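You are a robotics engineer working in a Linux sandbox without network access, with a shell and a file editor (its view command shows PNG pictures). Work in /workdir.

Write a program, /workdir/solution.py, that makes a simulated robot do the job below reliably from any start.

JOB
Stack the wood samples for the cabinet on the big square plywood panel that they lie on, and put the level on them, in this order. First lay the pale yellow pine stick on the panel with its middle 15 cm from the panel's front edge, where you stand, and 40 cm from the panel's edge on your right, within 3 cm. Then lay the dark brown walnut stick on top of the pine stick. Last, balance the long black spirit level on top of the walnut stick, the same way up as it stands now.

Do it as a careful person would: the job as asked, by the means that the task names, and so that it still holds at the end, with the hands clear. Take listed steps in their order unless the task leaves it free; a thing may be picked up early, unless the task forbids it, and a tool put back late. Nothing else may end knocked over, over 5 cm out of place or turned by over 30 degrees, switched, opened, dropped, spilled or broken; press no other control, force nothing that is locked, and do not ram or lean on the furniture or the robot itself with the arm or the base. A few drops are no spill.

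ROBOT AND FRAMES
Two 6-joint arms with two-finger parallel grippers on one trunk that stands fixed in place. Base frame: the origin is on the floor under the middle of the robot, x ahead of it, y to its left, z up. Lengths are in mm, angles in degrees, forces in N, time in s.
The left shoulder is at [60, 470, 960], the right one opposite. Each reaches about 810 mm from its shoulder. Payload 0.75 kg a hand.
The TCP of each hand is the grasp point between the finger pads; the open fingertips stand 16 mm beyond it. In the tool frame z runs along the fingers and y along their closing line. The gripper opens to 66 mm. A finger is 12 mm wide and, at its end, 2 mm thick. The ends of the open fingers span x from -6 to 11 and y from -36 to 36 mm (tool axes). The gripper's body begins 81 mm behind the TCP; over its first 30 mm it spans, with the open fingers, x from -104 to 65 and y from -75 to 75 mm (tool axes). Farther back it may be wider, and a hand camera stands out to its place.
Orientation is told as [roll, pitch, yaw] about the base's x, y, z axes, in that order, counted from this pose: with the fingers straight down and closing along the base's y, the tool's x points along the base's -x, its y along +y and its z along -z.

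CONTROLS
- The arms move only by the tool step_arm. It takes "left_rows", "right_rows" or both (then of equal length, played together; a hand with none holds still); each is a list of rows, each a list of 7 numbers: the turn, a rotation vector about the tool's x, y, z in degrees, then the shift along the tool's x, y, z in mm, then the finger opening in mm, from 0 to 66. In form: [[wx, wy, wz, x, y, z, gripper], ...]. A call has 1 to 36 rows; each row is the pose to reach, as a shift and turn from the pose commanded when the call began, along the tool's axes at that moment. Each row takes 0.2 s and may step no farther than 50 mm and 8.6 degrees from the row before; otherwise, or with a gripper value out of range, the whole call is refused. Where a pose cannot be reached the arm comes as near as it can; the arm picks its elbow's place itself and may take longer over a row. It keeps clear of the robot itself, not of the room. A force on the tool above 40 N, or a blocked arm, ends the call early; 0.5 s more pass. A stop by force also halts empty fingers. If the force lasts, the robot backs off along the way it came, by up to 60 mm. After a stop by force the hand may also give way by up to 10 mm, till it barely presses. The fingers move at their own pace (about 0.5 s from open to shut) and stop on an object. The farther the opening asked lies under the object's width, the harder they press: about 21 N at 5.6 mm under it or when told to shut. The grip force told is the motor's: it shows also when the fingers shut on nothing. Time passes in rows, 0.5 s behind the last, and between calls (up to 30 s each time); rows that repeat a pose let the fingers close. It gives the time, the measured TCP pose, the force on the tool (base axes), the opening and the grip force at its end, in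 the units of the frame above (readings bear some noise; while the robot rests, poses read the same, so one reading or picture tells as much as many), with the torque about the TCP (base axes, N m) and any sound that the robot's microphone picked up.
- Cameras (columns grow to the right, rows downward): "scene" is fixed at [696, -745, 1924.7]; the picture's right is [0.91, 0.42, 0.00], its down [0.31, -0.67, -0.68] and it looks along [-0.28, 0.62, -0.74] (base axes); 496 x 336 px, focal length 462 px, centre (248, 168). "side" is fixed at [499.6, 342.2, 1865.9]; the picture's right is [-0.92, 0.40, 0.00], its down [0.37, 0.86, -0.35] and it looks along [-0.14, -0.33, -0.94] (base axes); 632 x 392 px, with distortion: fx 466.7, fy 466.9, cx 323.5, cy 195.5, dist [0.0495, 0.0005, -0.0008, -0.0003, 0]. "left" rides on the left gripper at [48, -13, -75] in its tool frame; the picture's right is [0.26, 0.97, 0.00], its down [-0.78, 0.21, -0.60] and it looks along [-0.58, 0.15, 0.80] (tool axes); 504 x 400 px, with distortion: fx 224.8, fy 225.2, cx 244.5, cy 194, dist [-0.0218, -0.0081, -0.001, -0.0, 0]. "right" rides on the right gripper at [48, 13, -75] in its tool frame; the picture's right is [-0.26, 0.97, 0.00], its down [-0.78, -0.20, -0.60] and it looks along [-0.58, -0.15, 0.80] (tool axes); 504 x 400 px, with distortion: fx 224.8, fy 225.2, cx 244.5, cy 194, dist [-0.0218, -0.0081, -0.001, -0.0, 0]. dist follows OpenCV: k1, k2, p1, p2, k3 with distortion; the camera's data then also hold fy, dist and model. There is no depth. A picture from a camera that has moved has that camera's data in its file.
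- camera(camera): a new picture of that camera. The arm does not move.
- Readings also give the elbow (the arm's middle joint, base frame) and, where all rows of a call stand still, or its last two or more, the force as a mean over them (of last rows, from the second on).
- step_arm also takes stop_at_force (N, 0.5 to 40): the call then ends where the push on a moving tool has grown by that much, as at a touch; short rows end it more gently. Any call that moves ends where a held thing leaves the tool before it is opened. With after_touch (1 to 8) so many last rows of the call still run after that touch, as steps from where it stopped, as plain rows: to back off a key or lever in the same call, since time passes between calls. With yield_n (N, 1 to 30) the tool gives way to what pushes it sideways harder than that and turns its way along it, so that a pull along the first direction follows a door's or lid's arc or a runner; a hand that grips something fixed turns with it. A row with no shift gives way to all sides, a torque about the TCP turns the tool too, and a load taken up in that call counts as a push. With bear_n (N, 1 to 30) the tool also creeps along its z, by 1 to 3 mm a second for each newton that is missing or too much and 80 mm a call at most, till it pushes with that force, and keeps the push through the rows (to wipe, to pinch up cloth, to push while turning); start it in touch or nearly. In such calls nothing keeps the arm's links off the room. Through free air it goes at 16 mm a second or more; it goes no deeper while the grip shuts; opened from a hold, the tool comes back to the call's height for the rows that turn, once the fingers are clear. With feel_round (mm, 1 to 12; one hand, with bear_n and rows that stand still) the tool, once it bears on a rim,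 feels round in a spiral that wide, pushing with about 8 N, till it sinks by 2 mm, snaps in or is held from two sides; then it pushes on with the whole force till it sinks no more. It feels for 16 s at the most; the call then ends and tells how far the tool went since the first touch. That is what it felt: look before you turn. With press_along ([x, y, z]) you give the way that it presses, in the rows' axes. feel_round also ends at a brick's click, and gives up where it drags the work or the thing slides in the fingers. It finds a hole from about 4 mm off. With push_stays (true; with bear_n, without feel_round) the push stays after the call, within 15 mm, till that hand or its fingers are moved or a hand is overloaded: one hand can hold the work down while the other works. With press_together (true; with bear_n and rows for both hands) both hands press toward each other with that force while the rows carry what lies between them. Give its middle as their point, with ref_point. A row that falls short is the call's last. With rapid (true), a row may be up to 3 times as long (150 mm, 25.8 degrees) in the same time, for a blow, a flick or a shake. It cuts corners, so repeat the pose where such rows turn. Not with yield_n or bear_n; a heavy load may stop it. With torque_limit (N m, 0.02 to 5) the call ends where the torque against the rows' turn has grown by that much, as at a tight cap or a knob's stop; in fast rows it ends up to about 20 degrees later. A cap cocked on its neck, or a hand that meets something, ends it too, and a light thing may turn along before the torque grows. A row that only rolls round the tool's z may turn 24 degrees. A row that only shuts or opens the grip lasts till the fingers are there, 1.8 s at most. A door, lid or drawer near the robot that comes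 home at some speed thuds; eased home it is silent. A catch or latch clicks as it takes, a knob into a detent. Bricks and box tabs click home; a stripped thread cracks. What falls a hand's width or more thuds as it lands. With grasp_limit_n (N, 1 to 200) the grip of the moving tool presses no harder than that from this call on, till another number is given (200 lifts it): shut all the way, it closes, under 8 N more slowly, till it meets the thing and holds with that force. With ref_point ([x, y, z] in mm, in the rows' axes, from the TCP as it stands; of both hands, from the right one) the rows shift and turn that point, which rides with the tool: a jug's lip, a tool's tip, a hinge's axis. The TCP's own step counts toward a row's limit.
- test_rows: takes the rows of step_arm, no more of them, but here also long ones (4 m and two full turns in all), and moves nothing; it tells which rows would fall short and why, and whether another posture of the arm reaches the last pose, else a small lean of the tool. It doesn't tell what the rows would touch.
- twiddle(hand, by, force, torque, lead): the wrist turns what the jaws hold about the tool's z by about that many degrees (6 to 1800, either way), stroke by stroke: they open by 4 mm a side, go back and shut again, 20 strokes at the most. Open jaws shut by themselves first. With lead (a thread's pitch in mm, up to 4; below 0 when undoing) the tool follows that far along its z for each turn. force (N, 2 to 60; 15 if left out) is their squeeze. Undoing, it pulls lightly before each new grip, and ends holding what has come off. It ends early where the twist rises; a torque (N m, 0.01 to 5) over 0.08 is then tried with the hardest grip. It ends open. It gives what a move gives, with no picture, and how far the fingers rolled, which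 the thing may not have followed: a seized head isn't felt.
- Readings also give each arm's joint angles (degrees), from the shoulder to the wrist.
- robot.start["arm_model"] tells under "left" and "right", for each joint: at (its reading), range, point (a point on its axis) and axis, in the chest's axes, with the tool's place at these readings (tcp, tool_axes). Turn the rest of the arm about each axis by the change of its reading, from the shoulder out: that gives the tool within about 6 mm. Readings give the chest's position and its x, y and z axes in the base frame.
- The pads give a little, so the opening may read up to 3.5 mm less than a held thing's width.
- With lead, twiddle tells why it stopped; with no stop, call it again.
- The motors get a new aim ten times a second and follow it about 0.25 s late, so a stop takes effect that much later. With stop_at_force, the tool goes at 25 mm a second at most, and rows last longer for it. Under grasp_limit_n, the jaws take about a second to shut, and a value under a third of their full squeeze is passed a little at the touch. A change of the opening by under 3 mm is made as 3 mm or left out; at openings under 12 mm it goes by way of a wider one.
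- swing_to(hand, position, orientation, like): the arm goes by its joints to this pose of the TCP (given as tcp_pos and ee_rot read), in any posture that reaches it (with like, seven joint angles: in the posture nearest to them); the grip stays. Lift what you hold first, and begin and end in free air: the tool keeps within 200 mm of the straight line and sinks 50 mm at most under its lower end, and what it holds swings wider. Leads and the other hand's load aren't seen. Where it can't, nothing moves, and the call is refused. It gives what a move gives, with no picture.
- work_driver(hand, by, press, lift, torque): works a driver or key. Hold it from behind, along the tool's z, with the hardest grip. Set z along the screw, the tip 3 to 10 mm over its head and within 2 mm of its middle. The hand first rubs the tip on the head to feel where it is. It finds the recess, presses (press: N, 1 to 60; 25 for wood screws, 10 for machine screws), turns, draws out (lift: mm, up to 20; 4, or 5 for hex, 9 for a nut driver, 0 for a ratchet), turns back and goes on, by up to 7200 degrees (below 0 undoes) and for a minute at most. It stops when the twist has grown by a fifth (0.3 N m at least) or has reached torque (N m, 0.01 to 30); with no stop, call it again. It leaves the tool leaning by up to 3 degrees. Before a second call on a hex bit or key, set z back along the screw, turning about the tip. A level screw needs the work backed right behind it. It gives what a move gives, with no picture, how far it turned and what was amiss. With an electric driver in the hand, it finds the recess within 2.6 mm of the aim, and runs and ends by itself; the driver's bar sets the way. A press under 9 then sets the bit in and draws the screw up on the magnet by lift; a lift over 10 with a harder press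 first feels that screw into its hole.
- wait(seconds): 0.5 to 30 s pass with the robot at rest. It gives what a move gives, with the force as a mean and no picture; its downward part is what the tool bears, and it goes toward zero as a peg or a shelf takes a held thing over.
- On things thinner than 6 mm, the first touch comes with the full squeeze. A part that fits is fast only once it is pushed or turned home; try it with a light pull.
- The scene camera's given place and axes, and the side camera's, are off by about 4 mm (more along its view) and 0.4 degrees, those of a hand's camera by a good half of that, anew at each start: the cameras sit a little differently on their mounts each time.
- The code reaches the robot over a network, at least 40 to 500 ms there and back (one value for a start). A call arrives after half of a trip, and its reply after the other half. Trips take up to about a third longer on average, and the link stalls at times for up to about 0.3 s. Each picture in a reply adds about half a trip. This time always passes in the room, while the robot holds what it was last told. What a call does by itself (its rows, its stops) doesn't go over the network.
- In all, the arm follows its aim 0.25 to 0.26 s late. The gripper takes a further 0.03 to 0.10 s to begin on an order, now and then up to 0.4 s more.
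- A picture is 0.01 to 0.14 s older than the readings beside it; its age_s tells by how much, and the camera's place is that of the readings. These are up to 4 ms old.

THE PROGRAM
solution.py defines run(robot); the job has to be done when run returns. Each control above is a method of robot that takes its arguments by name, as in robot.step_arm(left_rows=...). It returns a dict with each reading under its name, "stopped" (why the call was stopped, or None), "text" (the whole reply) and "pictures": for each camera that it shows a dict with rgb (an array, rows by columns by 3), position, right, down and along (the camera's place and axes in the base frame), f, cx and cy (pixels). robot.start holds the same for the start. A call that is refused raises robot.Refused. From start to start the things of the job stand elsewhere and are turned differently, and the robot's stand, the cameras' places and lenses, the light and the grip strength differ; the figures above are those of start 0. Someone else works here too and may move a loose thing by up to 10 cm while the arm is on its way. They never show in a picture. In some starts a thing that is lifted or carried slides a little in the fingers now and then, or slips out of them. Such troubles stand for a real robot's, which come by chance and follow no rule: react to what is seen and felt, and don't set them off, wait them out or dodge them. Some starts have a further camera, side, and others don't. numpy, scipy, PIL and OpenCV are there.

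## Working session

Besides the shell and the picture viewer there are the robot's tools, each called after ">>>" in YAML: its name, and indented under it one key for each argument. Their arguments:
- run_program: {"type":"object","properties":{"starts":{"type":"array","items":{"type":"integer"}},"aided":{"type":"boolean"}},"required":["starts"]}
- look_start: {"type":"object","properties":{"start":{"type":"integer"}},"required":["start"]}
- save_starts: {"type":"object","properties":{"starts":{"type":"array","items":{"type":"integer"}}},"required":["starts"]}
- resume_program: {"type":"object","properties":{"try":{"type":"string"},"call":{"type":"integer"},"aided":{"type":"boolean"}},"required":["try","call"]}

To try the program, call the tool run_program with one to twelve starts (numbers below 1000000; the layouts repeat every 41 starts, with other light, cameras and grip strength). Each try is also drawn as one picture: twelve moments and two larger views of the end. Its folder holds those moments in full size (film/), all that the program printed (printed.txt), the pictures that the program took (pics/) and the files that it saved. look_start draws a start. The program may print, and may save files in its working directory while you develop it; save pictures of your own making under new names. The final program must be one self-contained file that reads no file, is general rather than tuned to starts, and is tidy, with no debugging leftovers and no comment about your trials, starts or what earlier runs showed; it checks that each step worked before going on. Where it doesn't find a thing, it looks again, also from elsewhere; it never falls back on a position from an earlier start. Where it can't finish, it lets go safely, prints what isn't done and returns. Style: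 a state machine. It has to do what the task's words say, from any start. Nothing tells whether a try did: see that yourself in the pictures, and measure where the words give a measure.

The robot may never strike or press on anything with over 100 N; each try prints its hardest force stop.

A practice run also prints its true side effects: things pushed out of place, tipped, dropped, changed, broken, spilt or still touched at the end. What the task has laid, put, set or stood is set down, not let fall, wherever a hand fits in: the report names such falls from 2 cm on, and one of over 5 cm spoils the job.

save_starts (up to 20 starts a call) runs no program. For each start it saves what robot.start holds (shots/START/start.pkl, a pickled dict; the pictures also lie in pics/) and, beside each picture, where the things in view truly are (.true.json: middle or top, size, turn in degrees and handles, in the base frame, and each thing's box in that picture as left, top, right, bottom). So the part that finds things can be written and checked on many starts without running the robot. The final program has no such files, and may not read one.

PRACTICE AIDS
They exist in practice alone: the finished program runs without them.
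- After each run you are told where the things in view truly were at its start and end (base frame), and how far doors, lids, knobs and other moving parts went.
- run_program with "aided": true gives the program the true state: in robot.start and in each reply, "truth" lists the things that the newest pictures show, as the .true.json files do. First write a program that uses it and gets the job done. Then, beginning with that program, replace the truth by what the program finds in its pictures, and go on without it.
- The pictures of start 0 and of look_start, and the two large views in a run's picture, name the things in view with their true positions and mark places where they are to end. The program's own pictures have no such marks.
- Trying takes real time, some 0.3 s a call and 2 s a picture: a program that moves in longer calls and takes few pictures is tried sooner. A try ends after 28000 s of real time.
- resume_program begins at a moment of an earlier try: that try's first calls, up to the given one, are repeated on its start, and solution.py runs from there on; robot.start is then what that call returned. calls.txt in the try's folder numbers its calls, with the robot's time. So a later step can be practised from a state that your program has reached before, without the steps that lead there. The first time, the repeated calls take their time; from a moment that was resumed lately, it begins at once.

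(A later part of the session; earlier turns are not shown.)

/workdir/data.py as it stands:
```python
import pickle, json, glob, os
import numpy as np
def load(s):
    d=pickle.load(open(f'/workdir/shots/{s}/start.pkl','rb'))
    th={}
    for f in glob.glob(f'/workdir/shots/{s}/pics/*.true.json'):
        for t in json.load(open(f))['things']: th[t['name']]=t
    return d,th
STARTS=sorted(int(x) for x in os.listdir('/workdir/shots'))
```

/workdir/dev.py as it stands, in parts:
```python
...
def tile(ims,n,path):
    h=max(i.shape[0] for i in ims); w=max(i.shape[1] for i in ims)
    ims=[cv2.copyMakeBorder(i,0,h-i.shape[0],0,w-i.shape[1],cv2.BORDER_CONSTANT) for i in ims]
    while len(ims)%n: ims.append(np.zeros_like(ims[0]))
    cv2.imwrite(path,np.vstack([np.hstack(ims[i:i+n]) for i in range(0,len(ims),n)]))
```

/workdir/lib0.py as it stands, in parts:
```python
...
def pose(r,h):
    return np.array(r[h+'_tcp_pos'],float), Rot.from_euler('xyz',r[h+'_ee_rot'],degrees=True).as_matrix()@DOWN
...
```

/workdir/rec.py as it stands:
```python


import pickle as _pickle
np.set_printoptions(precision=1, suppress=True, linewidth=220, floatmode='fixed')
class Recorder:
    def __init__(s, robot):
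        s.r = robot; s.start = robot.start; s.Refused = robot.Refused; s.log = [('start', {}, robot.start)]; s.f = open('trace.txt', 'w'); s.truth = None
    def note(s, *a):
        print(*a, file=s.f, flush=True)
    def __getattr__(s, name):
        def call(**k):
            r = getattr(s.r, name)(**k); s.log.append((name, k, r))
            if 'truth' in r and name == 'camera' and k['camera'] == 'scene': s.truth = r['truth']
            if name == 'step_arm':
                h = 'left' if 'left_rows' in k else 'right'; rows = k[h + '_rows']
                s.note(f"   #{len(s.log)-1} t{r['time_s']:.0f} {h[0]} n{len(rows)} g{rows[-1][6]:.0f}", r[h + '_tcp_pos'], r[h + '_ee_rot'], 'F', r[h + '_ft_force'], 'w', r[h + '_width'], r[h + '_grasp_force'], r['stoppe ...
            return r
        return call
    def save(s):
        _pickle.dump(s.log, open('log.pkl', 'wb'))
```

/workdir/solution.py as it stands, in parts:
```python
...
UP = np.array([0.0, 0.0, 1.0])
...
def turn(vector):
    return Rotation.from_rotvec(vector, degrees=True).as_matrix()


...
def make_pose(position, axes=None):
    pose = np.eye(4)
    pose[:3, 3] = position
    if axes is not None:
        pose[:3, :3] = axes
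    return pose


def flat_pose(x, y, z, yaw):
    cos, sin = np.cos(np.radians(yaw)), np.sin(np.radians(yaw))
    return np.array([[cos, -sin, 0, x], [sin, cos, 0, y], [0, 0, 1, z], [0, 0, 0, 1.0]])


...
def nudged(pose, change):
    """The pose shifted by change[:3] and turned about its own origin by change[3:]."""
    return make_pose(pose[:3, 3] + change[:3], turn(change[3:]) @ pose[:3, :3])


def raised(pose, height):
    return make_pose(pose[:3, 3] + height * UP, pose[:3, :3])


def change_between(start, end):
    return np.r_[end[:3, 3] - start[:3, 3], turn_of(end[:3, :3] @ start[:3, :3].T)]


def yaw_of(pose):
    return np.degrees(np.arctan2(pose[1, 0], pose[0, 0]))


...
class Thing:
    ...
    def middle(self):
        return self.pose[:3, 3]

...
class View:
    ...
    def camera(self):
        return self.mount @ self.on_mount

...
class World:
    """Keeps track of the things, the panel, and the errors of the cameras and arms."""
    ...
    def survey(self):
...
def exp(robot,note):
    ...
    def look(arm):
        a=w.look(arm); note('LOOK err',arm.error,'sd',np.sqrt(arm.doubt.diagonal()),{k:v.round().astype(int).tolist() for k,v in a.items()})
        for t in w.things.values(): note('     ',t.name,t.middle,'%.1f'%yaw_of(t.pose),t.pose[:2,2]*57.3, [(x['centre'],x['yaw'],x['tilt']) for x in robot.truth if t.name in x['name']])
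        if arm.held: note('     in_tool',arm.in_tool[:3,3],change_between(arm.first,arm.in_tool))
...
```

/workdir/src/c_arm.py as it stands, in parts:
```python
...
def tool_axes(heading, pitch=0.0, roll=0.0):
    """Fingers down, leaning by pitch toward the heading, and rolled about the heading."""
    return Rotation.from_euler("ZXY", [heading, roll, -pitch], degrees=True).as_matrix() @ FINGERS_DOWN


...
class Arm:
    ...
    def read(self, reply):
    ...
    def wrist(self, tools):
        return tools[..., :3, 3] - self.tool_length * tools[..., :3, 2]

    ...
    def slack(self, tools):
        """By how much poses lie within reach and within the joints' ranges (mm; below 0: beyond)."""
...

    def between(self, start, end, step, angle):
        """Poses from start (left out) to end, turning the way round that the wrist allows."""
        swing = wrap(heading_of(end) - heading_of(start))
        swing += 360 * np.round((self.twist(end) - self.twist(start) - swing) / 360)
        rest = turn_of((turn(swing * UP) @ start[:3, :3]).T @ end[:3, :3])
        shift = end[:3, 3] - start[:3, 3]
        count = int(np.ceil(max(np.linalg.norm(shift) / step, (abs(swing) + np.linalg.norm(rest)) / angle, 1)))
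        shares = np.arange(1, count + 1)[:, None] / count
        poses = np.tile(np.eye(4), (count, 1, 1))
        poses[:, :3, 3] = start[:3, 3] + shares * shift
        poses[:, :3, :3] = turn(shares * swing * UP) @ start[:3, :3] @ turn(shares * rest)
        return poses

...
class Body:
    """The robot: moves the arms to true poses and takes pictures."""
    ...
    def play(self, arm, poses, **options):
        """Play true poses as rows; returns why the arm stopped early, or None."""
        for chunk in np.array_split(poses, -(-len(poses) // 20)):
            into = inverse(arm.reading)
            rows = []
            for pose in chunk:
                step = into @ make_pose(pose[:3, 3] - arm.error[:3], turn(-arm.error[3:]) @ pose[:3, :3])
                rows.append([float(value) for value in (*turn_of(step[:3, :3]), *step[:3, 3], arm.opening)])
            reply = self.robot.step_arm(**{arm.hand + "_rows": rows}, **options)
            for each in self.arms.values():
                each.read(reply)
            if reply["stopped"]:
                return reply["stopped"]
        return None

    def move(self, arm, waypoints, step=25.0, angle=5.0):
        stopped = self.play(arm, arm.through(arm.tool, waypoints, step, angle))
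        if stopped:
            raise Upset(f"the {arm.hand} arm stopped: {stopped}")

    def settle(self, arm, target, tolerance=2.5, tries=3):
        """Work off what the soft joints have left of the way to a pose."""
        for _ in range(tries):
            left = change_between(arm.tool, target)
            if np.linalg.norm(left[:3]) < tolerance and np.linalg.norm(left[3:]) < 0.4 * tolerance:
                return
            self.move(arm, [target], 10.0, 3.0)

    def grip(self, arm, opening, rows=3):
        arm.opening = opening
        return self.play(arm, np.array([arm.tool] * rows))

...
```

View /workdir/v/a.png

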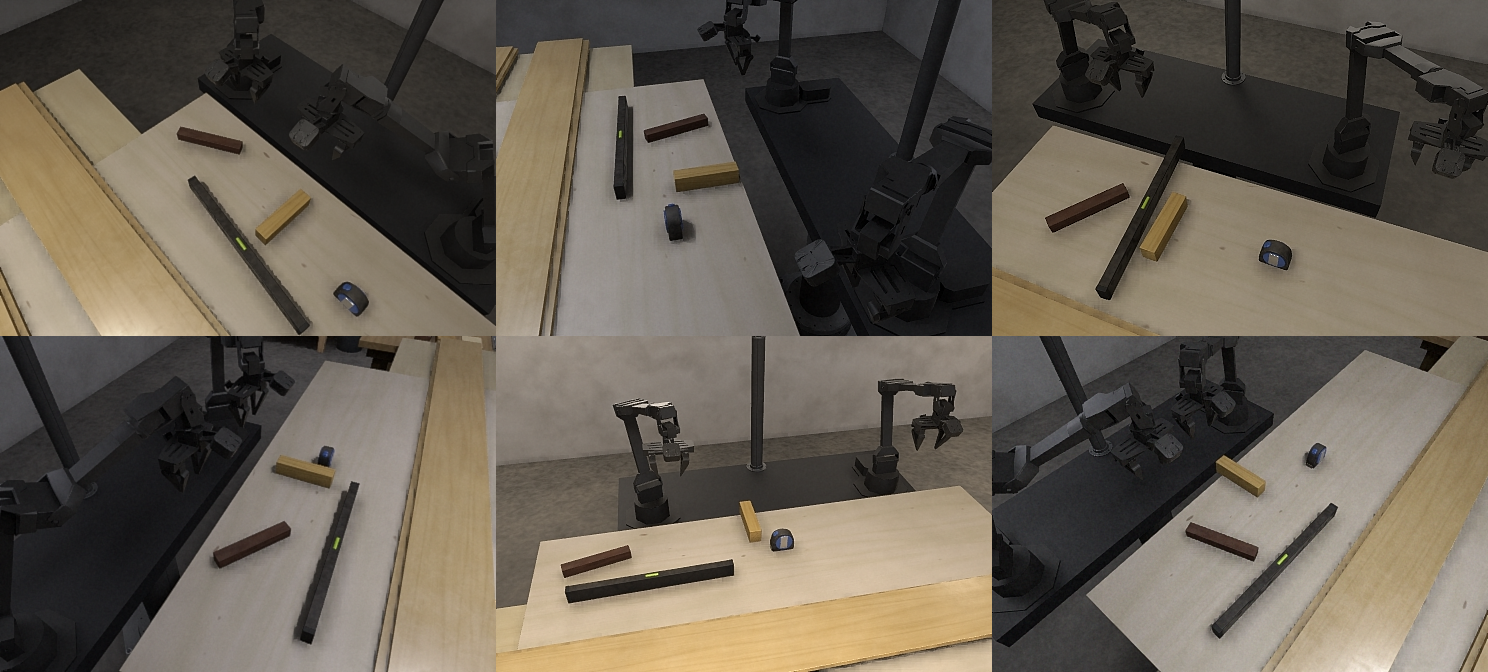

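```bash
cd /workdir && python - <<'EOF'
import re
s=open('src/c_arm.py').read()
s=s.replace('''            if reply["stopped"]:
                return reply["stopped"]
        return None
''','''            short = [f"{key}: {value}" for key, value in reply.items() if "out of reach" in key]
            if reply["stopped"] or short:
                return reply["stopped"] or short[0]
        return None
''')
open('src/c_arm.py','w').write(s)
s=open('rec.py').read()
s=s.replace("if 'truth' in r and name == 'camera' and k['camera'] == 'scene': s.truth = r['truth']","""if 'truth' in r:
                s.known = getattr(s, 'known', {}); s.known.update({t['name']: t for t in r['truth']}); s.truth = list(s.known.values())""")
s=s.replace("r['stopped'] or '',","r['stopped'] or '', [v for kk, v in r.items() if 'reach' in kk] or '',")
open('rec.py','w').write(s)
EOF
cat > exp2.py <<'EOF'

def run(robot):
    robot=Recorder(robot); note=robot.note
    try: exp(robot,note)
    except Upset as e: note('UPSET',e)
    finally: robot.save()

def exp(robot,note):
    b=Body(robot); w=World(b)
    L,R=b.arms['left'],b.arms['right']
    def park(a): b.move(a,[make_pose([200,600 if a is L else -600,1150],tool_axes(0))],40,8)
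    park(L); park(R)
    w.survey()
    def tr(name):
        robot.camera(camera='side'); x=[x for x in robot.truth if name in x['name']][0]; note('     TRUTH',name,x['centre'],x['yaw'],x['tilt']); return x
    def sync(name):
        x=tr(name); w.things[name].pose=flat_pose(*x['centre'],x['yaw']+(90 if name=='pine' else 0))
    def look(arm):
        a=w.look(arm,False); note('LOOK err',arm.error,'sd',np.sqrt(arm.doubt.diagonal()))
    def grasp_pose(t,arm,s,pitch,depth,roll=0):
        out=t.middle-arm.shoulder; h=yaw_of(t.pose)
        if np.cos(np.radians(h))*out[0]+np.sin(np.radians(h))*out[1]<0: h+=180
        return flat_pose(*t.middle,h)@make_pose([s,0,t.size[2]/2-depth],tool_axes(0,pitch,roll))
    def pick(name,arm,s,pitch,depth,roll=0):
        t=w.things[name]; note('PICK',name,s,pitch,roll,'slack',arm.slack(grasp_pose(t,arm,s,pitch,depth,roll)))
        g=lambda:grasp_pose(t,arm,s,pitch,depth,roll)
        b.move(arm,[raised(g(),70),raised(g(),50)],40,8); look(arm)
        b.move(arm,[raised(g(),depth+20)],15); look(arm)
        b.move(arm,[raised(g(),10)],10); b.move(arm,[g()],5); b.settle(arm,g()); note('  left',change_between(arm.tool,g()))
        b.grip(arm,0,5); tr(name)
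    def release(arm,name,up=55):
        b.grip(arm,66,4); tr(name); b.move(arm,[raised(arm.tool,up)],15); sync(name)
    def shift(arm,name,d,yaw=0,n=1):
        note('SHIFT',d,yaw); T=arm.tool
        for i in range(1,n+1):
            b.move(arm,[nudged(T,np.r_[d,0,0,yaw]*i/n)],12,3); tr(name)
    pick('pine',L,-45,25,18); shift(L,'pine',[0,0,50]); shift(L,'pine',[0,80,0]); shift(L,'pine',[0,0,-60]); release(L,'pine'); park(L)
    pick('walnut',R,-60,25,9); shift(R,'walnut',[0,0,50]); shift(R,'walnut',[-80,-150,0]); shift(R,'walnut',[0,0,-60]); release(R,'walnut',70)
    pick('level',R,-205,15,18,-10)
    shift(R,'level',[-60,0,0],0,2)
    shift(R,'level',[0,0,0],-15,2)
    shift(R,'level',[-30,-120,0],0,2)
    release(R,'level')
    pick('level',R,-35,30,18); shift(R,'level',[-15,0,50]); shift(R,'level',[0,0,0],-20);shift(R,'level',[0,0,0],20); shift(R,'level',[0,0,-60]); release(R,'level',40)
EOF
cat src/[a-y]_*.py rec.py exp2.py > solution.py
```

```text
(no output)
```

>>> run_program:
  starts: [28]
  aided: true

```text
start 28: the program crashed; ended at 3 s after 1 calls; force stops 0; side effects: none; picture: runs/006_start28/film.png
truly, at the start (base frame, mm): pine offcut middle [364.0, 154.0, 955.0], turned -90.0 degrees; square plywood panel middle [1064.0, 389.0, 926.0], turned -89.0 degrees; walnut offcut middle [473.0, -56.0, 947.0], turned -163.0 degrees; spirit level middle [638.0, -9.0, 955.0], turned -93.0 degrees; tape measure middle [500.0, 380.0, 965.0], turned -90.0 degrees
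truly, at the end (base frame, mm): pine offcut middle [364.0, 154.0, 955.0], turned -90.0 degrees; square plywood panel middle [1064.0, 389.0, 926.0], turned -89.0 degrees; walnut offcut middle [473.0, -56.0, 947.0], turned -163.0 degrees; spirit level middle [638.0, -9.0, 955.0], turned -93.0 degrees; tape measure middle [500.0, 380.0, 965.0], turned -90.0 degrees
Traceback (most recent call last):
  File "solution.py", line 714, in run
    try: exp(robot,note)
         ~~~^^^^^^^^^^^^
  File "solution.py", line 722, in exp
    park(L); park(R)
    ~~~~^^^
  File "solution.py", line 721, in park
    def park(a): b.move(a,[make_pose([200,600 if a is L else -600,1150],tool_axes(0))],40,8)
                 ~~~~~~^^^^^^^^^^^^^^^^^^^^^^^^^^^^^^^^^^^^^^^^^^^^^^^^^^^^^^^^^^^^^^^^^^^^^
  File "solution.py", line 605, in move
    stopped = self.play(arm, arm.through(arm.tool, waypoints, step, angle))
  File "solution.py", line 596, in play
    reply = self.robot.step_arm(**{arm.hand + "_rows": rows}, **options)
  File "solution.py", line 703, in call
    s.known = getattr(s, 'known', {}); s.known.update({t['name']: t for t in r['truth']}); s.truth = list(s.known.values())
                                       ^^^^^^^^^^^^^^
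AttributeError: 'function' object has no attribute 'update'
```

```bash
cd /workdir && sed -i "s/s.known = getattr(s, 'known', {}); //; s/s.truth = None$/s.truth = None; s.known = {}/" rec.py && cat src/[a-y]_*.py rec.py exp2.py > solution.py
```

```text
(no output)
```

>>> run_program:
  starts: [28]
  aided: true

```text
start 28: the program ran to its end; ended at 56 s after 42 calls; force stops 0; side effects: none; picture: runs/007_start28/film.png
truly, at the start (base frame, mm): pine offcut middle [364.0, 154.0, 955.0], turned -90.0 degrees; square plywood panel middle [1064.0, 389.0, 926.0], turned -89.0 degrees; walnut offcut middle [473.0, -56.0, 947.0], turned -163.0 degrees; spirit level middle [638.0, -9.0, 955.0], turned -93.0 degrees; tape measure middle [500.0, 380.0, 965.0], turned -90.0 degrees
truly, at the end (base frame, mm): pine offcut middle [365.0, 241.0, 955.0], turned -95.0 degrees; square plywood panel middle [1064.0, 389.0, 926.0], turned -89.0 degrees; walnut offcut middle [396.0, -199.0, 947.0], turned -162.0 degrees; spirit level middle [638.0, -9.0, 955.0], turned -93.0 degrees; tape measure middle [500.0, 380.0, 965.0], turned -90.0 degrees
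```

```bash
cd /workdir && cat runs/007_start28/trace.txt
```

```text
   #1 t3 l n13 g66 [196.6, 599.0, 1144.9] [-1.2, 0.2, -0.2] F [-6.5, -6.0, -10.3] w 66.0 0.1   
   #2 t7 r n14 g66 [197.5, -598.7, 1144.0] [1.6, 0.2, 0.0] F [-6.0, 6.0, -10.9] w 66.0 0.0   
PICK pine -45 25 0 slack 129.45622203503936
   #5 t13 l n14 g66 [320.4, 151.6, 1013.1] [0.2, -25.1, -0.2] F [0.6, -2.3, 6.7] w 66.0 0.2   
LOOK err [ -5.4 -13.2   4.9   0.4  -0.7  -0.9] sd [0.6 1.6 0.5 0.3 0.1 0.2]
   #7 t15 l n2 g66 [322.4, 159.8, 991.2] [0.1, -24.6, 0.5] F [2.5, -4.7, 5.6] w 66.0 0.1   
LOOK err [ -5.7 -12.1   4.0   0.0  -1.2  -1.1] sd [0.6 1.3 0.2 0.2 0.1 0.1]
   #9 t16 l n3 g66 [325.0, 161.9, 969.4] [-0.5, -23.9, 1.0] F [0.1, -1.9, 6.9] w 66.0 0.1   
   #10 t18 l n3 g66 [324.7, 161.7, 955.3] [-0.4, -23.6, 1.6] F [1.7, -2.7, 7.1] w 66.0 0.1   
  left [-0.8 -0.7  0.7  0.4 -0.2 -0.4]
   #11 t19 l n5 g0 [324.9, 161.8, 955.0] [-0.2, -23.8, 1.5] F [-1.5, 0.5, 6.6] w 38.5 23.2   
     TRUTH pine [364.0, 155.0, 955.0] -91.0 0
SHIFT [0, 0, 50] 0
   #13 t21 l n5 g0 [323.2, 164.1, 982.9] [2.5, -22.1, 0.8] F [-0.4, 1.2, -12.8] w 38.5 23.0   
     TRUTH pine [363.0, 158.0, 982.0] -90.0 3
SHIFT [0, 80, 0] 0
   #15 t23 l n7 g0 [325.3, 238.8, 989.6] [1.5, -22.4, 1.0] F [9.1, -13.1, 0.1] w 38.5 22.8   
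     TRUTH pine [366.0, 233.0, 990.0] -90.0 2
SHIFT [0, 0, -60] 0
   #17 t25 l n5 g0 [327.9, 239.0, 951.3] [-0.8, -24.7, 1.3] F [-3.6, -0.1, 20.9] w 38.9 23.3   
     TRUTH pine [367.0, 233.0, 955.0] -90.0 0
   #19 t27 l n4 g66 [327.7, 234.7, 950.8] [-1.6, -25.0, 1.0] F [-2.3, -3.9, 16.6] w 64.3 0.2   
     TRUTH pine [367.0, 233.0, 955.0] -90.0 0
   #21 t28 l n4 g66 [325.2, 240.8, 980.6] [1.7, -22.3, 0.8] F [-0.4, -0.3, -10.5] w 65.5 0.1   
     TRUTH pine [367.0, 233.0, 955.0] -90.0 0
   #23 t31 l n11 g66 [205.1, 611.4, 1142.3] [-2.1, 0.0, 0.9] F [-5.2, -6.1, -11.3] w 65.5 0.0   
PICK walnut -60 25 0 slack 115.37367604361503
   #24 t35 r n16 g66 [413.1, -79.1, 1002.7] [-0.6, -24.5, 17.0] F [3.4, 3.4, 7.2] w 66.0 0.0   
LOOK err [-1.2 -4.0  2.7 -0.2  0.2  0.6] sd [1.8 2.1 0.3 0.3 0.2 0.7]
   #26 t37 r n2 g66 [415.0, -73.1, 980.7] [0.1, -25.3, 16.8] F [2.5, 4.9, 6.7] w 66.0 0.0   
LOOK err [-1.5 -4.2  2.2  0.3  0.3  0.6] sd [1.5 1.6 0.2 0.2 0.1 0.5]
   #28 t39 r n2 g66 [416.5, -74.0, 961.7] [-0.3, -25.6, 15.8] F [3.7, 4.5, 6.3] w 66.0 0.0   
   #29 t40 r n2 g66 [415.5, -73.8, 952.3] [-0.6, -25.2, 16.2] F [3.6, 4.7, 7.0] w 66.0 0.1   
  left [ 0.2  0.0 -0.5  0.1  0.0  0.2]
   #30 t42 r n5 g0 [415.5, -73.7, 951.8] [-0.7, -25.2, 16.2] F [-1.0, -2.2, 5.2] w 31.3 22.9   
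     TRUTH walnut [473.0, -55.0, 947.0] -164.0 1
SHIFT [0, 0, 50] 0
   #32 t44 r n5 g0 [412.9, -74.4, 974.7] [-2.1, -22.8, 17.1] F [-2.4, -3.3, -10.8] w 31.3 23.0   
     TRUTH walnut [470.0, -56.0, 969.0] -163.0 3
SHIFT [-80, -150, 0] 0
   #34 t47 r n15 g0 [334.6, -221.4, 983.2] [-1.2, -23.8, 16.6] F [9.1, 12.8, 2.1] w 31.3 22.7   
     TRUTH walnut [392.0, -203.0, 978.0] -163.0 1
SHIFT [0, 0, -60] 0
   #36 t49 r n5 g0 [339.0, -219.6, 949.3] [0.6, -27.3, 16.4] F [-3.0, 0.6, 27.4] w 31.6 23.1   
     TRUTH walnut [396.0, -199.0, 947.0] -163.0 0
   #38 t51 r n4 g66 [336.2, -211.9, 949.6] [1.1, -28.0, 17.6] F [-5.9, 3.6, 19.0] w 64.6 0.0   
     TRUTH walnut [396.0, -199.0, 947.0] -162.0 0
   #40 t52 r n5 g66 [336.4, -221.2, 987.9] [-1.6, -23.6, 16.9] F [-2.0, -0.6, -10.2] w 66.0 0.0   
     TRUTH walnut [396.0, -199.0, 947.0] -162.0 0
PICK level -205 15 -10 slack 6.755652860603732
   #42 t56 r n12 g66 [606.4, -214.9, 1037.3] [-10.2, -16.4, 82.9] F [-8.8, -2.7, -0.8] w 66.0 0.0  ['row 11 (row 11: the arm is stretched; short by 26.0 mm and 6.0 degrees)'] 
UPSET the right arm stopped: right hand out of reach, approached as far as the arm can: row 11 (row 11: the arm is stretched; short by 26.0 mm and 6.0 degrees)
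```

```bash
cd /workdir && python - <<'EOF'
s=open('src/c_arm.py').read()
s=s.replace('''    def between(self''','''    def pulled_in(self, tools, span):
        """The poses, drawn level toward the shoulder where the wrist would lie beyond this span."""
        out = self.wrist(tools) - self.shoulder
        flat = np.linalg.norm(out[..., :2], axis=-1, keepdims=True)
        allowed = np.sqrt(np.maximum(span ** 2 - out[..., 2:] ** 2, 0))
        tools = tools.copy()
        tools[..., :2, 3] -= out[..., :2] * np.maximum(1 - allowed / flat, 0)
        return tools

    def between(self''')
s=s.replace('''                step = into @ make_pose(pose[:3, 3] - arm.error[:3], turn(-arm.error[3:]) @ pose[:3, :3])
''','''                aim = make_pose(pose[:3, 3] - arm.error[:3], turn(-arm.error[3:]) @ pose[:3, :3])
                step = into @ arm.pulled_in(aim, 595)
''')
open('src/c_arm.py','w').write(s)
EOF
cat > exp2.py <<'EOF'

def run(robot):
    robot=Recorder(robot); note=robot.note
    try: exp(robot,note)
    except Upset as e: note('UPSET',e)
    finally: robot.save()

def exp(robot,note):
    b=Body(robot); w=World(b)
    L,R=b.arms['left'],b.arms['right']
    def park(a): b.move(a,[make_pose([200,600 if a is L else -600,1150],tool_axes(0))],40,8)
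    park(L); park(R)
    w.survey()
    def tr(name):
        robot.camera(camera='scene'); x=[x for x in robot.truth if name in x['name']][0]; note('     TRUTH',name,x['centre'],x['yaw'],x['tilt']); return x
    def sync(name):
        x=tr(name); w.things[name].pose=flat_pose(*x['centre'],x['yaw']+(90 if name=='pine' else 0))
    def look(arm):
        a=w.look(arm,False); note('LOOK err',arm.error,'sd',np.sqrt(arm.doubt.diagonal()),w.things['level'].middle)
    def grasp_pose(t,arm,s,pitch,depth,roll=0):
        h=yaw_of(t.pose)
        if np.sin(np.radians(h))<0: h+=180
        return flat_pose(*t.middle,h)@make_pose([0,0,0],turn([roll,0,0]))@make_pose([s,0,t.size[2]/2-depth],tool_axes(0,pitch))
    def pick(name,arm,s,pitch,depth,roll=0):
        t=w.things[name]; note('PICK',name,s,pitch,roll,'slack',arm.slack(grasp_pose(t,arm,s,pitch,depth,roll)))
        arm.opening=54
        g=lambda d=0:grasp_pose(t,arm,s,pitch,depth-d,roll)
        b.move(arm,[raised(g(70),40),g(70)],40,8); look(arm)
        b.move(arm,[g(45)],15); b.settle(arm,g(45)); look(arm)
        b.move(arm,[g(12)],10); b.move(arm,[g()],5); b.settle(arm,g()); note('  left',change_between(arm.tool,g())); tr(name)
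        b.grip(arm,0,5); tr(name); robot.camera(camera=arm.hand)
    def release(arm,name,up=55):
        b.grip(arm,54,4); tr(name); b.move(arm,[raised(arm.tool,up)],15); sync(name)
    def shift(arm,name,d,yaw=0,n=1,roll=0):
        note('SHIFT',d,yaw,roll); T=arm.tool; ax=-T[:3,0]*[1,1,0]; ax=np.cross(T[:3,1],UP); ax/=np.linalg.norm(ax)
        for i in range(1,n+1):
            b.move(arm,[nudged(T,np.r_[d,roll*ax+yaw*UP]*i/n)],10,3); tr(name)
    x=w.things['level'].middle[0]
    if x>680:
        pick('level',R,-200,0,10,-41)
        shift(R,'level',[-50,0,0],-4,2,roll=15)
        shift(R,'level',[-70,-20,0],-8,2,roll=26)
        shift(R,'level',[0,-100,0],0,2)
        release(R,'level')
    else:
        pick('level',R,-205,30,12,-16)
        shift(R,'level',[-10,-100,0],0,2,roll=16)
        shift(R,'level',[-40,0,0],0,2)
        shift(R,'level',[0,0,0],10,2)
        shift(R,'level',[0,-120,0],0,2)
        release(R,'level')
        pick('level',R,-40,25,14); shift(R,'level',[-5,0,60]); shift(R,'level',[0,0,0],-12);shift(R,'level',[0,0,0],12); shift(R,'level',[0,0,-65]); release(R,'level',40)
EOF
cat src/[a-y]_*.py rec.py exp2.py > solution.py
```

```text
(no output)
```

>>> run_program:
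  starts: [28,23]
  aided: true

```text
start 28: the program ran to its end; ended at 62 s after 58 calls; force stops 0; side effects: none; picture: runs/008_start28/film.png
truly, at the start (base frame, mm): pine offcut middle [364.0, 154.0, 955.0], turned -90.0 degrees; square plywood panel middle [1064.0, 389.0, 926.0], turned -89.0 degrees; walnut offcut middle [473.0, -56.0, 947.0], turned -163.0 degrees; spirit level middle [638.0, -9.0, 955.0], turned -93.0 degrees; tape measure middle [500.0, 380.0, 965.0], turned -90.0 degrees
truly, at the end (base frame, mm): pine offcut middle [364.0, 154.0, 955.0], turned -90.0 degrees; square plywood panel middle [1064.0, 389.0, 926.0], turned -89.0 degrees; walnut offcut middle [415.0, -64.0, 947.0], turned -164.0 degrees; spirit level middle [547.0, -230.0, 955.0], turned -84.0 degrees; tape measure middle [500.0, 380.0, 965.0], turned -90.0 degrees

start 23: the program ran to its end; ended at 52 s after 31 calls; force stops 0; side effects: none; picture: runs/008_start23/film.png
truly, at the start (base frame, mm): pine offcut middle [479.0, 109.0, 955.0], turned -90.0 degrees; square plywood panel middle [1114.0, 239.0, 926.0], turned -89.0 degrees; walnut offcut middle [550.0, -182.0, 947.0], turned 136.0 degrees; spirit level middle [699.0, -116.0, 955.0], turned 100.0 degrees; tape measure middle [550.0, 230.0, 965.0], turned -90.0 degrees
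truly, at the end (base frame, mm): pine offcut middle [479.0, 109.0, 955.0], turned -90.0 degrees; square plywood panel middle [1114.0, 239.0, 926.0], turned -89.0 degrees; walnut offcut middle [514.0, -188.0, 947.0], turned 120.0 degrees; spirit level middle [598.0, -239.0, 955.0], turned 88.0 degrees
```

```bash
cd /workdir && cat runs/008_start28/trace.txt runs/008_start23/trace.txt
```

```text
   #1 t3 l n13 g66 [196.2, 599.0, 1145.0] [-1.5, 0.4, -0.1] F [-6.5, -6.0, -10.4] w 66.0 0.1   
   #2 t7 r n14 g66 [197.4, -598.1, 1144.0] [1.5, 0.1, -0.1] F [-6.0, 6.1, -10.9] w 66.0 0.0   
PICK level -205 30 -16 slack 46.95047391125206
   #5 t13 r n17 g54 [605.6, -224.5, 1035.9] [-18.3, -27.9, 95.8] F [5.7, 1.9, 6.8] w 54.0 0.2   
LOOK err [ 2.1 -1.3 -3.7  0.2 -0.9  0.8] sd [3.4 2.3 3.3 0.5 1.5 0.7] [637.6 -15.0 955.0]
   #7 t15 r n2 g54 [607.6, -217.8, 1011.3] [-17.4, -28.6, 94.5] F [7.3, 1.4, 6.9] w 54.0 0.2   
LOOK err [ 2.8 -0.5 -4.4  0.3 -1.1  0.9] sd [2.6 1.9 2.2 0.3 0.8 0.5] [637.3 -15.4 955.0]
   #9 t17 r n4 g54 [615.2, -216.2, 982.2] [-17.1, -28.6, 93.9] F [6.3, 2.4, 7.9] w 54.0 0.1   
   #10 t19 r n3 g54 [618.9, -219.4, 968.8] [-17.1, -28.5, 93.9] F [6.6, 2.6, 6.7] w 54.0 0.1   
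  left [-0.1  0.1  1.1  0.0  0.1  0.1]
     TRUTH level [638.0, -9.0, 955.0] -93.0 0
   #12 t20 r n5 g0 [619.4, -220.0, 966.9] [-17.1, -28.7, 94.1] F [10.1, 2.3, 8.0] w 23.8 23.5   
     TRUTH level [632.0, -9.0, 957.0] -93.0 16
SHIFT [-10, -100, 0] 0 16
   #15 t23 r n6 g0 [610.7, -266.3, 966.3] [-7.5, -29.7, 89.4] F [-26.4, -3.8, -0.8] w 23.8 22.5   
     TRUTH level [623.0, -55.0, 956.0] -93.0 7
   #17 t25 r n6 g0 [610.3, -319.4, 965.7] [1.0, -29.7, 85.1] F [-29.2, -0.6, -1.5] w 23.8 22.9   
     TRUTH level [622.0, -109.0, 955.0] -94.0 0
SHIFT [-40, 0, 0] 0 0
   #19 t26 r n2 g0 [596.1, -321.9, 965.4] [1.1, -30.2, 84.2] F [29.2, 3.3, 11.1] w 23.8 23.3   
     TRUTH level [613.0, -111.0, 955.0] -95.0 0
   #21 t27 r n3 g0 [571.4, -323.0, 965.0] [1.5, -29.9, 84.2] F [25.9, 1.1, 10.0] w 23.8 23.1   
     TRUTH level [589.0, -112.0, 955.0] -95.0 0
SHIFT [0, 0, 0] 10 0
   #23 t28 r n2 g0 [566.2, -324.1, 965.4] [1.7, -29.2, 88.9] F [-23.5, -2.9, -0.2] w 23.8 22.9   
     TRUTH level [567.0, -113.0, 955.0] -91.0 1
   #25 t30 r n3 g0 [570.7, -322.5, 965.4] [1.8, -29.9, 94.2] F [-25.8, -2.1, 0.0] w 23.8 23.1   
     TRUTH level [554.0, -112.0, 955.0] -86.0 0
SHIFT [0, -120, 0] 0 0
   #27 t32 r n6 g0 [573.3, -377.7, 965.4] [1.2, -30.3, 95.3] F [-12.3, 2.0, 0.8] w 23.8 22.2   
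     TRUTH level [553.0, -167.0, 955.0] -85.0 0
   #29 t34 r n7 g0 [570.2, -440.2, 965.6] [1.8, -30.2, 94.4] F [-26.2, 6.3, 0.3] w 23.8 23.6   
     TRUTH level [551.0, -230.0, 955.0] -85.0 1
   #31 t37 r n4 g54 [570.2, -440.4, 965.5] [1.8, -30.1, 94.4] F [2.1, -0.2, 0.9] w 53.9 0.1   
     TRUTH level [551.0, -230.0, 955.0] -85.0 0
   #33 t38 r n4 g54 [569.1, -445.1, 1019.1] [1.7, -29.8, 94.7] F [-29.1, 4.8, -10.0] w 53.9 0.0   
     TRUTH level [551.0, -230.0, 955.0] -85.0 0
PICK level -40 25 0 slack 58.59388723477821
   #35 t40 r n6 g54 [555.0, -269.7, 1026.8] [3.0, -24.3, 92.6] F [28.6, 6.6, 8.5] w 53.9 0.2   
LOOK err [ 1.7 -8.6  2.8 -0.3 -0.6  0.9] sd [1.8 1.8 1.2 0.2 0.3 0.3] [ 551.6 -230.9  955.0]
   #37 t42 r n2 g54 [554.4, -262.9, 1002.8] [0.7, -25.1, 93.9] F [28.6, 6.7, 6.8] w 53.9 0.1   
   #38 t43 r n1 g54 [552.8, -260.5, 1004.8] [0.6, -25.4, 94.1] F [27.8, 7.1, 5.5] w 53.9 0.0   
LOOK err [  2.1 -13.1   4.5  -0.7  -0.7   1.0] sd [1.5 1.5 0.9 0.1 0.3 0.2] [ 552.2 -230.1  955.0]
   #40 t45 r n4 g54 [554.1, -258.2, 979.9] [-0.2, -26.0, 94.1] F [19.8, 4.8, 5.5] w 53.9 0.1   
   #41 t46 r n5 g54 [553.5, -256.8, 971.1] [-0.5, -26.1, 94.4] F [9.3, 1.3, 6.7] w 53.9 0.0   
   #42 t47 r n2 g54 [553.1, -255.9, 959.4] [0.5, -25.8, 94.4] F [-7.7, -2.6, 0.4] w 53.9 0.0   
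  left [ 0.7 -0.9  0.0 -0.0  0.2 -0.3]
     TRUTH level [551.0, -230.0, 955.0] -85.0 0
   #44 t49 r n5 g0 [553.3, -256.0, 958.7] [0.7, -25.8, 94.3] F [-8.8, -1.7, 1.5] w 23.8 23.2   
     TRUTH level [550.0, -230.0, 955.0] -85.0 0
SHIFT [-5, 0, 60] 0 0
   #47 t52 r n7 g0 [548.6, -258.2, 996.8] [3.3, -25.2, 93.3] F [-13.7, -4.1, -13.1] w 23.8 22.8   
     TRUTH level [545.0, -232.0, 993.0] -85.0 3
SHIFT [0, 0, 0] -12 0
   #49 t53 r n4 g0 [550.4, -256.7, 991.6] [4.2, -24.9, 81.0] F [31.2, 7.0, 0.8] w 23.8 22.9   
     TRUTH level [552.0, -231.0, 987.0] -97.0 3
SHIFT [0, 0, 0] 12 0
   #51 t55 r n4 g0 [546.9, -256.5, 1009.9] [1.8, -25.0, 93.9] F [-28.7, -7.1, -13.5] w 23.8 22.9   
     TRUTH level [544.0, -231.0, 1006.0] -85.0 2
SHIFT [0, 0, -65] 0 0
   #53 t57 r n7 g0 [550.5, -255.2, 965.4] [-0.1, -26.2, 94.7] F [10.5, 2.5, 5.1] w 24.0 22.9   
     TRUTH level [547.0, -230.0, 955.0] -84.0 0
   #55 t60 r n4 g54 [550.7, -255.3, 958.0] [0.3, -25.8, 94.6] F [-0.4, -0.4, -0.8] w 53.9 0.1   
     TRUTH level [547.0, -230.0, 955.0] -84.0 0
   #57 t61 r n3 g54 [548.6, -254.9, 983.2] [1.9, -25.7, 93.9] F [-17.1, -3.8, -7.2] w 53.9 0.0   
     TRUTH level [547.0, -230.0, 955.0] -84.0 0
   #1 t4 l n14 g66 [194.4, 598.2, 1144.9] [-1.5, 0.1, -0.1] F [-5.5, -5.0, -9.4] w 66.0 0.0   
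   #2 t7 r n11 g66 [196.4, -597.2, 1146.8] [1.4, 0.2, 0.1] F [-5.1, 5.3, -9.8] w 66.0 0.1   
PICK level -200 0 -41 slack 34.282505561563084
   #5 t16 r n19 g54 [680.9, -327.3, 1019.2] [-41.2, 0.8, 99.4] F [5.1, 1.9, 7.8] w 54.0 0.1   
LOOK err [-8.2 -3.1  1.1  3.1 -4.1 -1.8] sd [4.8 2.0 3.4 0.5 1.6 0.6] [ 698.4 -114.5  955.0]
   #7 t19 r n3 g54 [702.3, -318.4, 992.5] [-36.0, 2.3, 101.4] F [-28.5, -7.9, -7.1] w 54.0 0.0   
   #8 t20 r n1 g54 [703.4, -313.6, 997.8] [-36.0, 2.3, 101.7] F [-30.5, -8.3, -8.7] w 54.0 0.0   
LOOK err [-6.3 -2.0  4.2  2.6 -2.3 -2.0] sd [3.3 1.6 1.9 0.3 0.8 0.5] [ 697.6 -114.5  955.0]
   #10 t23 r n4 g54 [719.2, -308.6, 971.0] [-38.1, 2.1, 102.0] F [-14.5, -2.5, -0.8] w 54.0 0.0   
   #11 t25 r n3 g54 [729.9, -311.2, 961.3] [-38.6, 2.0, 101.7] F [-33.9, -8.2, -4.2] w 54.0 0.6   
  left [-0.9  0.1 -0.7 -0.2  0.3 -0.0]
     TRUTH level [699.0, -116.0, 955.0] 100.0 0
   #13 t28 r n5 g0 [731.3, -311.4, 965.1] [-39.1, 2.5, 102.2] F [-6.7, -1.9, 5.3] w 23.6 32.7   
     TRUTH level [697.0, -116.0, 957.0] 102.0 41
SHIFT [-50, 0, 0] -4 15
   #16 t31 r n4 g0 [712.5, -315.1, 966.9] [-32.9, 2.5, 99.5] F [-7.4, -3.9, 0.4] w 23.6 33.1   
     TRUTH level [688.0, -118.0, 958.0] 99.0 34
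   #18 t34 r n4 g0 [683.9, -315.8, 968.4] [-24.9, 2.9, 97.0] F [16.0, 0.8, 8.7] w 23.6 32.9   
     TRUTH level [670.0, -117.0, 958.0] 95.0 26
SHIFT [-70, -20, 0] -8 26
   #20 t36 r n6 g0 [639.1, -322.8, 969.0] [-12.2, 3.6, 93.7] F [29.7, 9.4, 13.7] w 23.6 33.2   
     TRUTH level [637.0, -124.0, 957.0] 91.0 13
   #22 t39 r n6 g0 [592.7, -338.7, 967.4] [1.3, 5.4, 90.3] F [-3.6, -0.3, 3.8] w 23.6 32.8   
     TRUTH level [599.0, -141.0, 955.0] 87.0 1
SHIFT [0, -100, 0] 0 0
   #24 t42 r n5 g0 [589.7, -380.1, 967.6] [2.2, 5.2, 91.4] F [27.1, 10.9, 16.9] w 23.6 33.7   
     TRUTH level [593.0, -181.0, 955.0] 89.0 1
   #26 t45 r n6 g0 [592.7, -437.4, 967.5] [1.5, 5.0, 90.8] F [24.3, 7.6, 16.6] w 23.6 33.2   
     TRUTH level [598.0, -239.0, 955.0] 88.0 0
   #28 t48 r n4 g54 [592.7, -437.4, 967.5] [1.5, 5.0, 90.8] F [8.7, 0.6, 2.2] w 53.6 0.0   
     TRUTH level [598.0, -239.0, 955.0] 88.0 0
   #30 t51 r n4 g54 [588.1, -448.4, 1013.5] [2.5, 5.6, 89.9] F [-26.1, -2.4, -10.7] w 53.6 0.0   
     TRUTH level [598.0, -239.0, 955.0] 88.0 0
```

```bash
cd /workdir && cat > t6.py <<'EOF'
from dev import *
L=pickle.load(open('runs/005_start9/log.pkl','rb'))
ims=[]
for i in (18,22,32,50,120,151):
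    p=list(L[i][2]['pictures'].values())[0]
    im=p['rgb'][...,::-1].astype(float); ims.append((255*(im/255)**0.6).astype(np.uint8))
tile(ims,3,'v/a.png')
EOF
python t6.py
```

```text
(no output)
```

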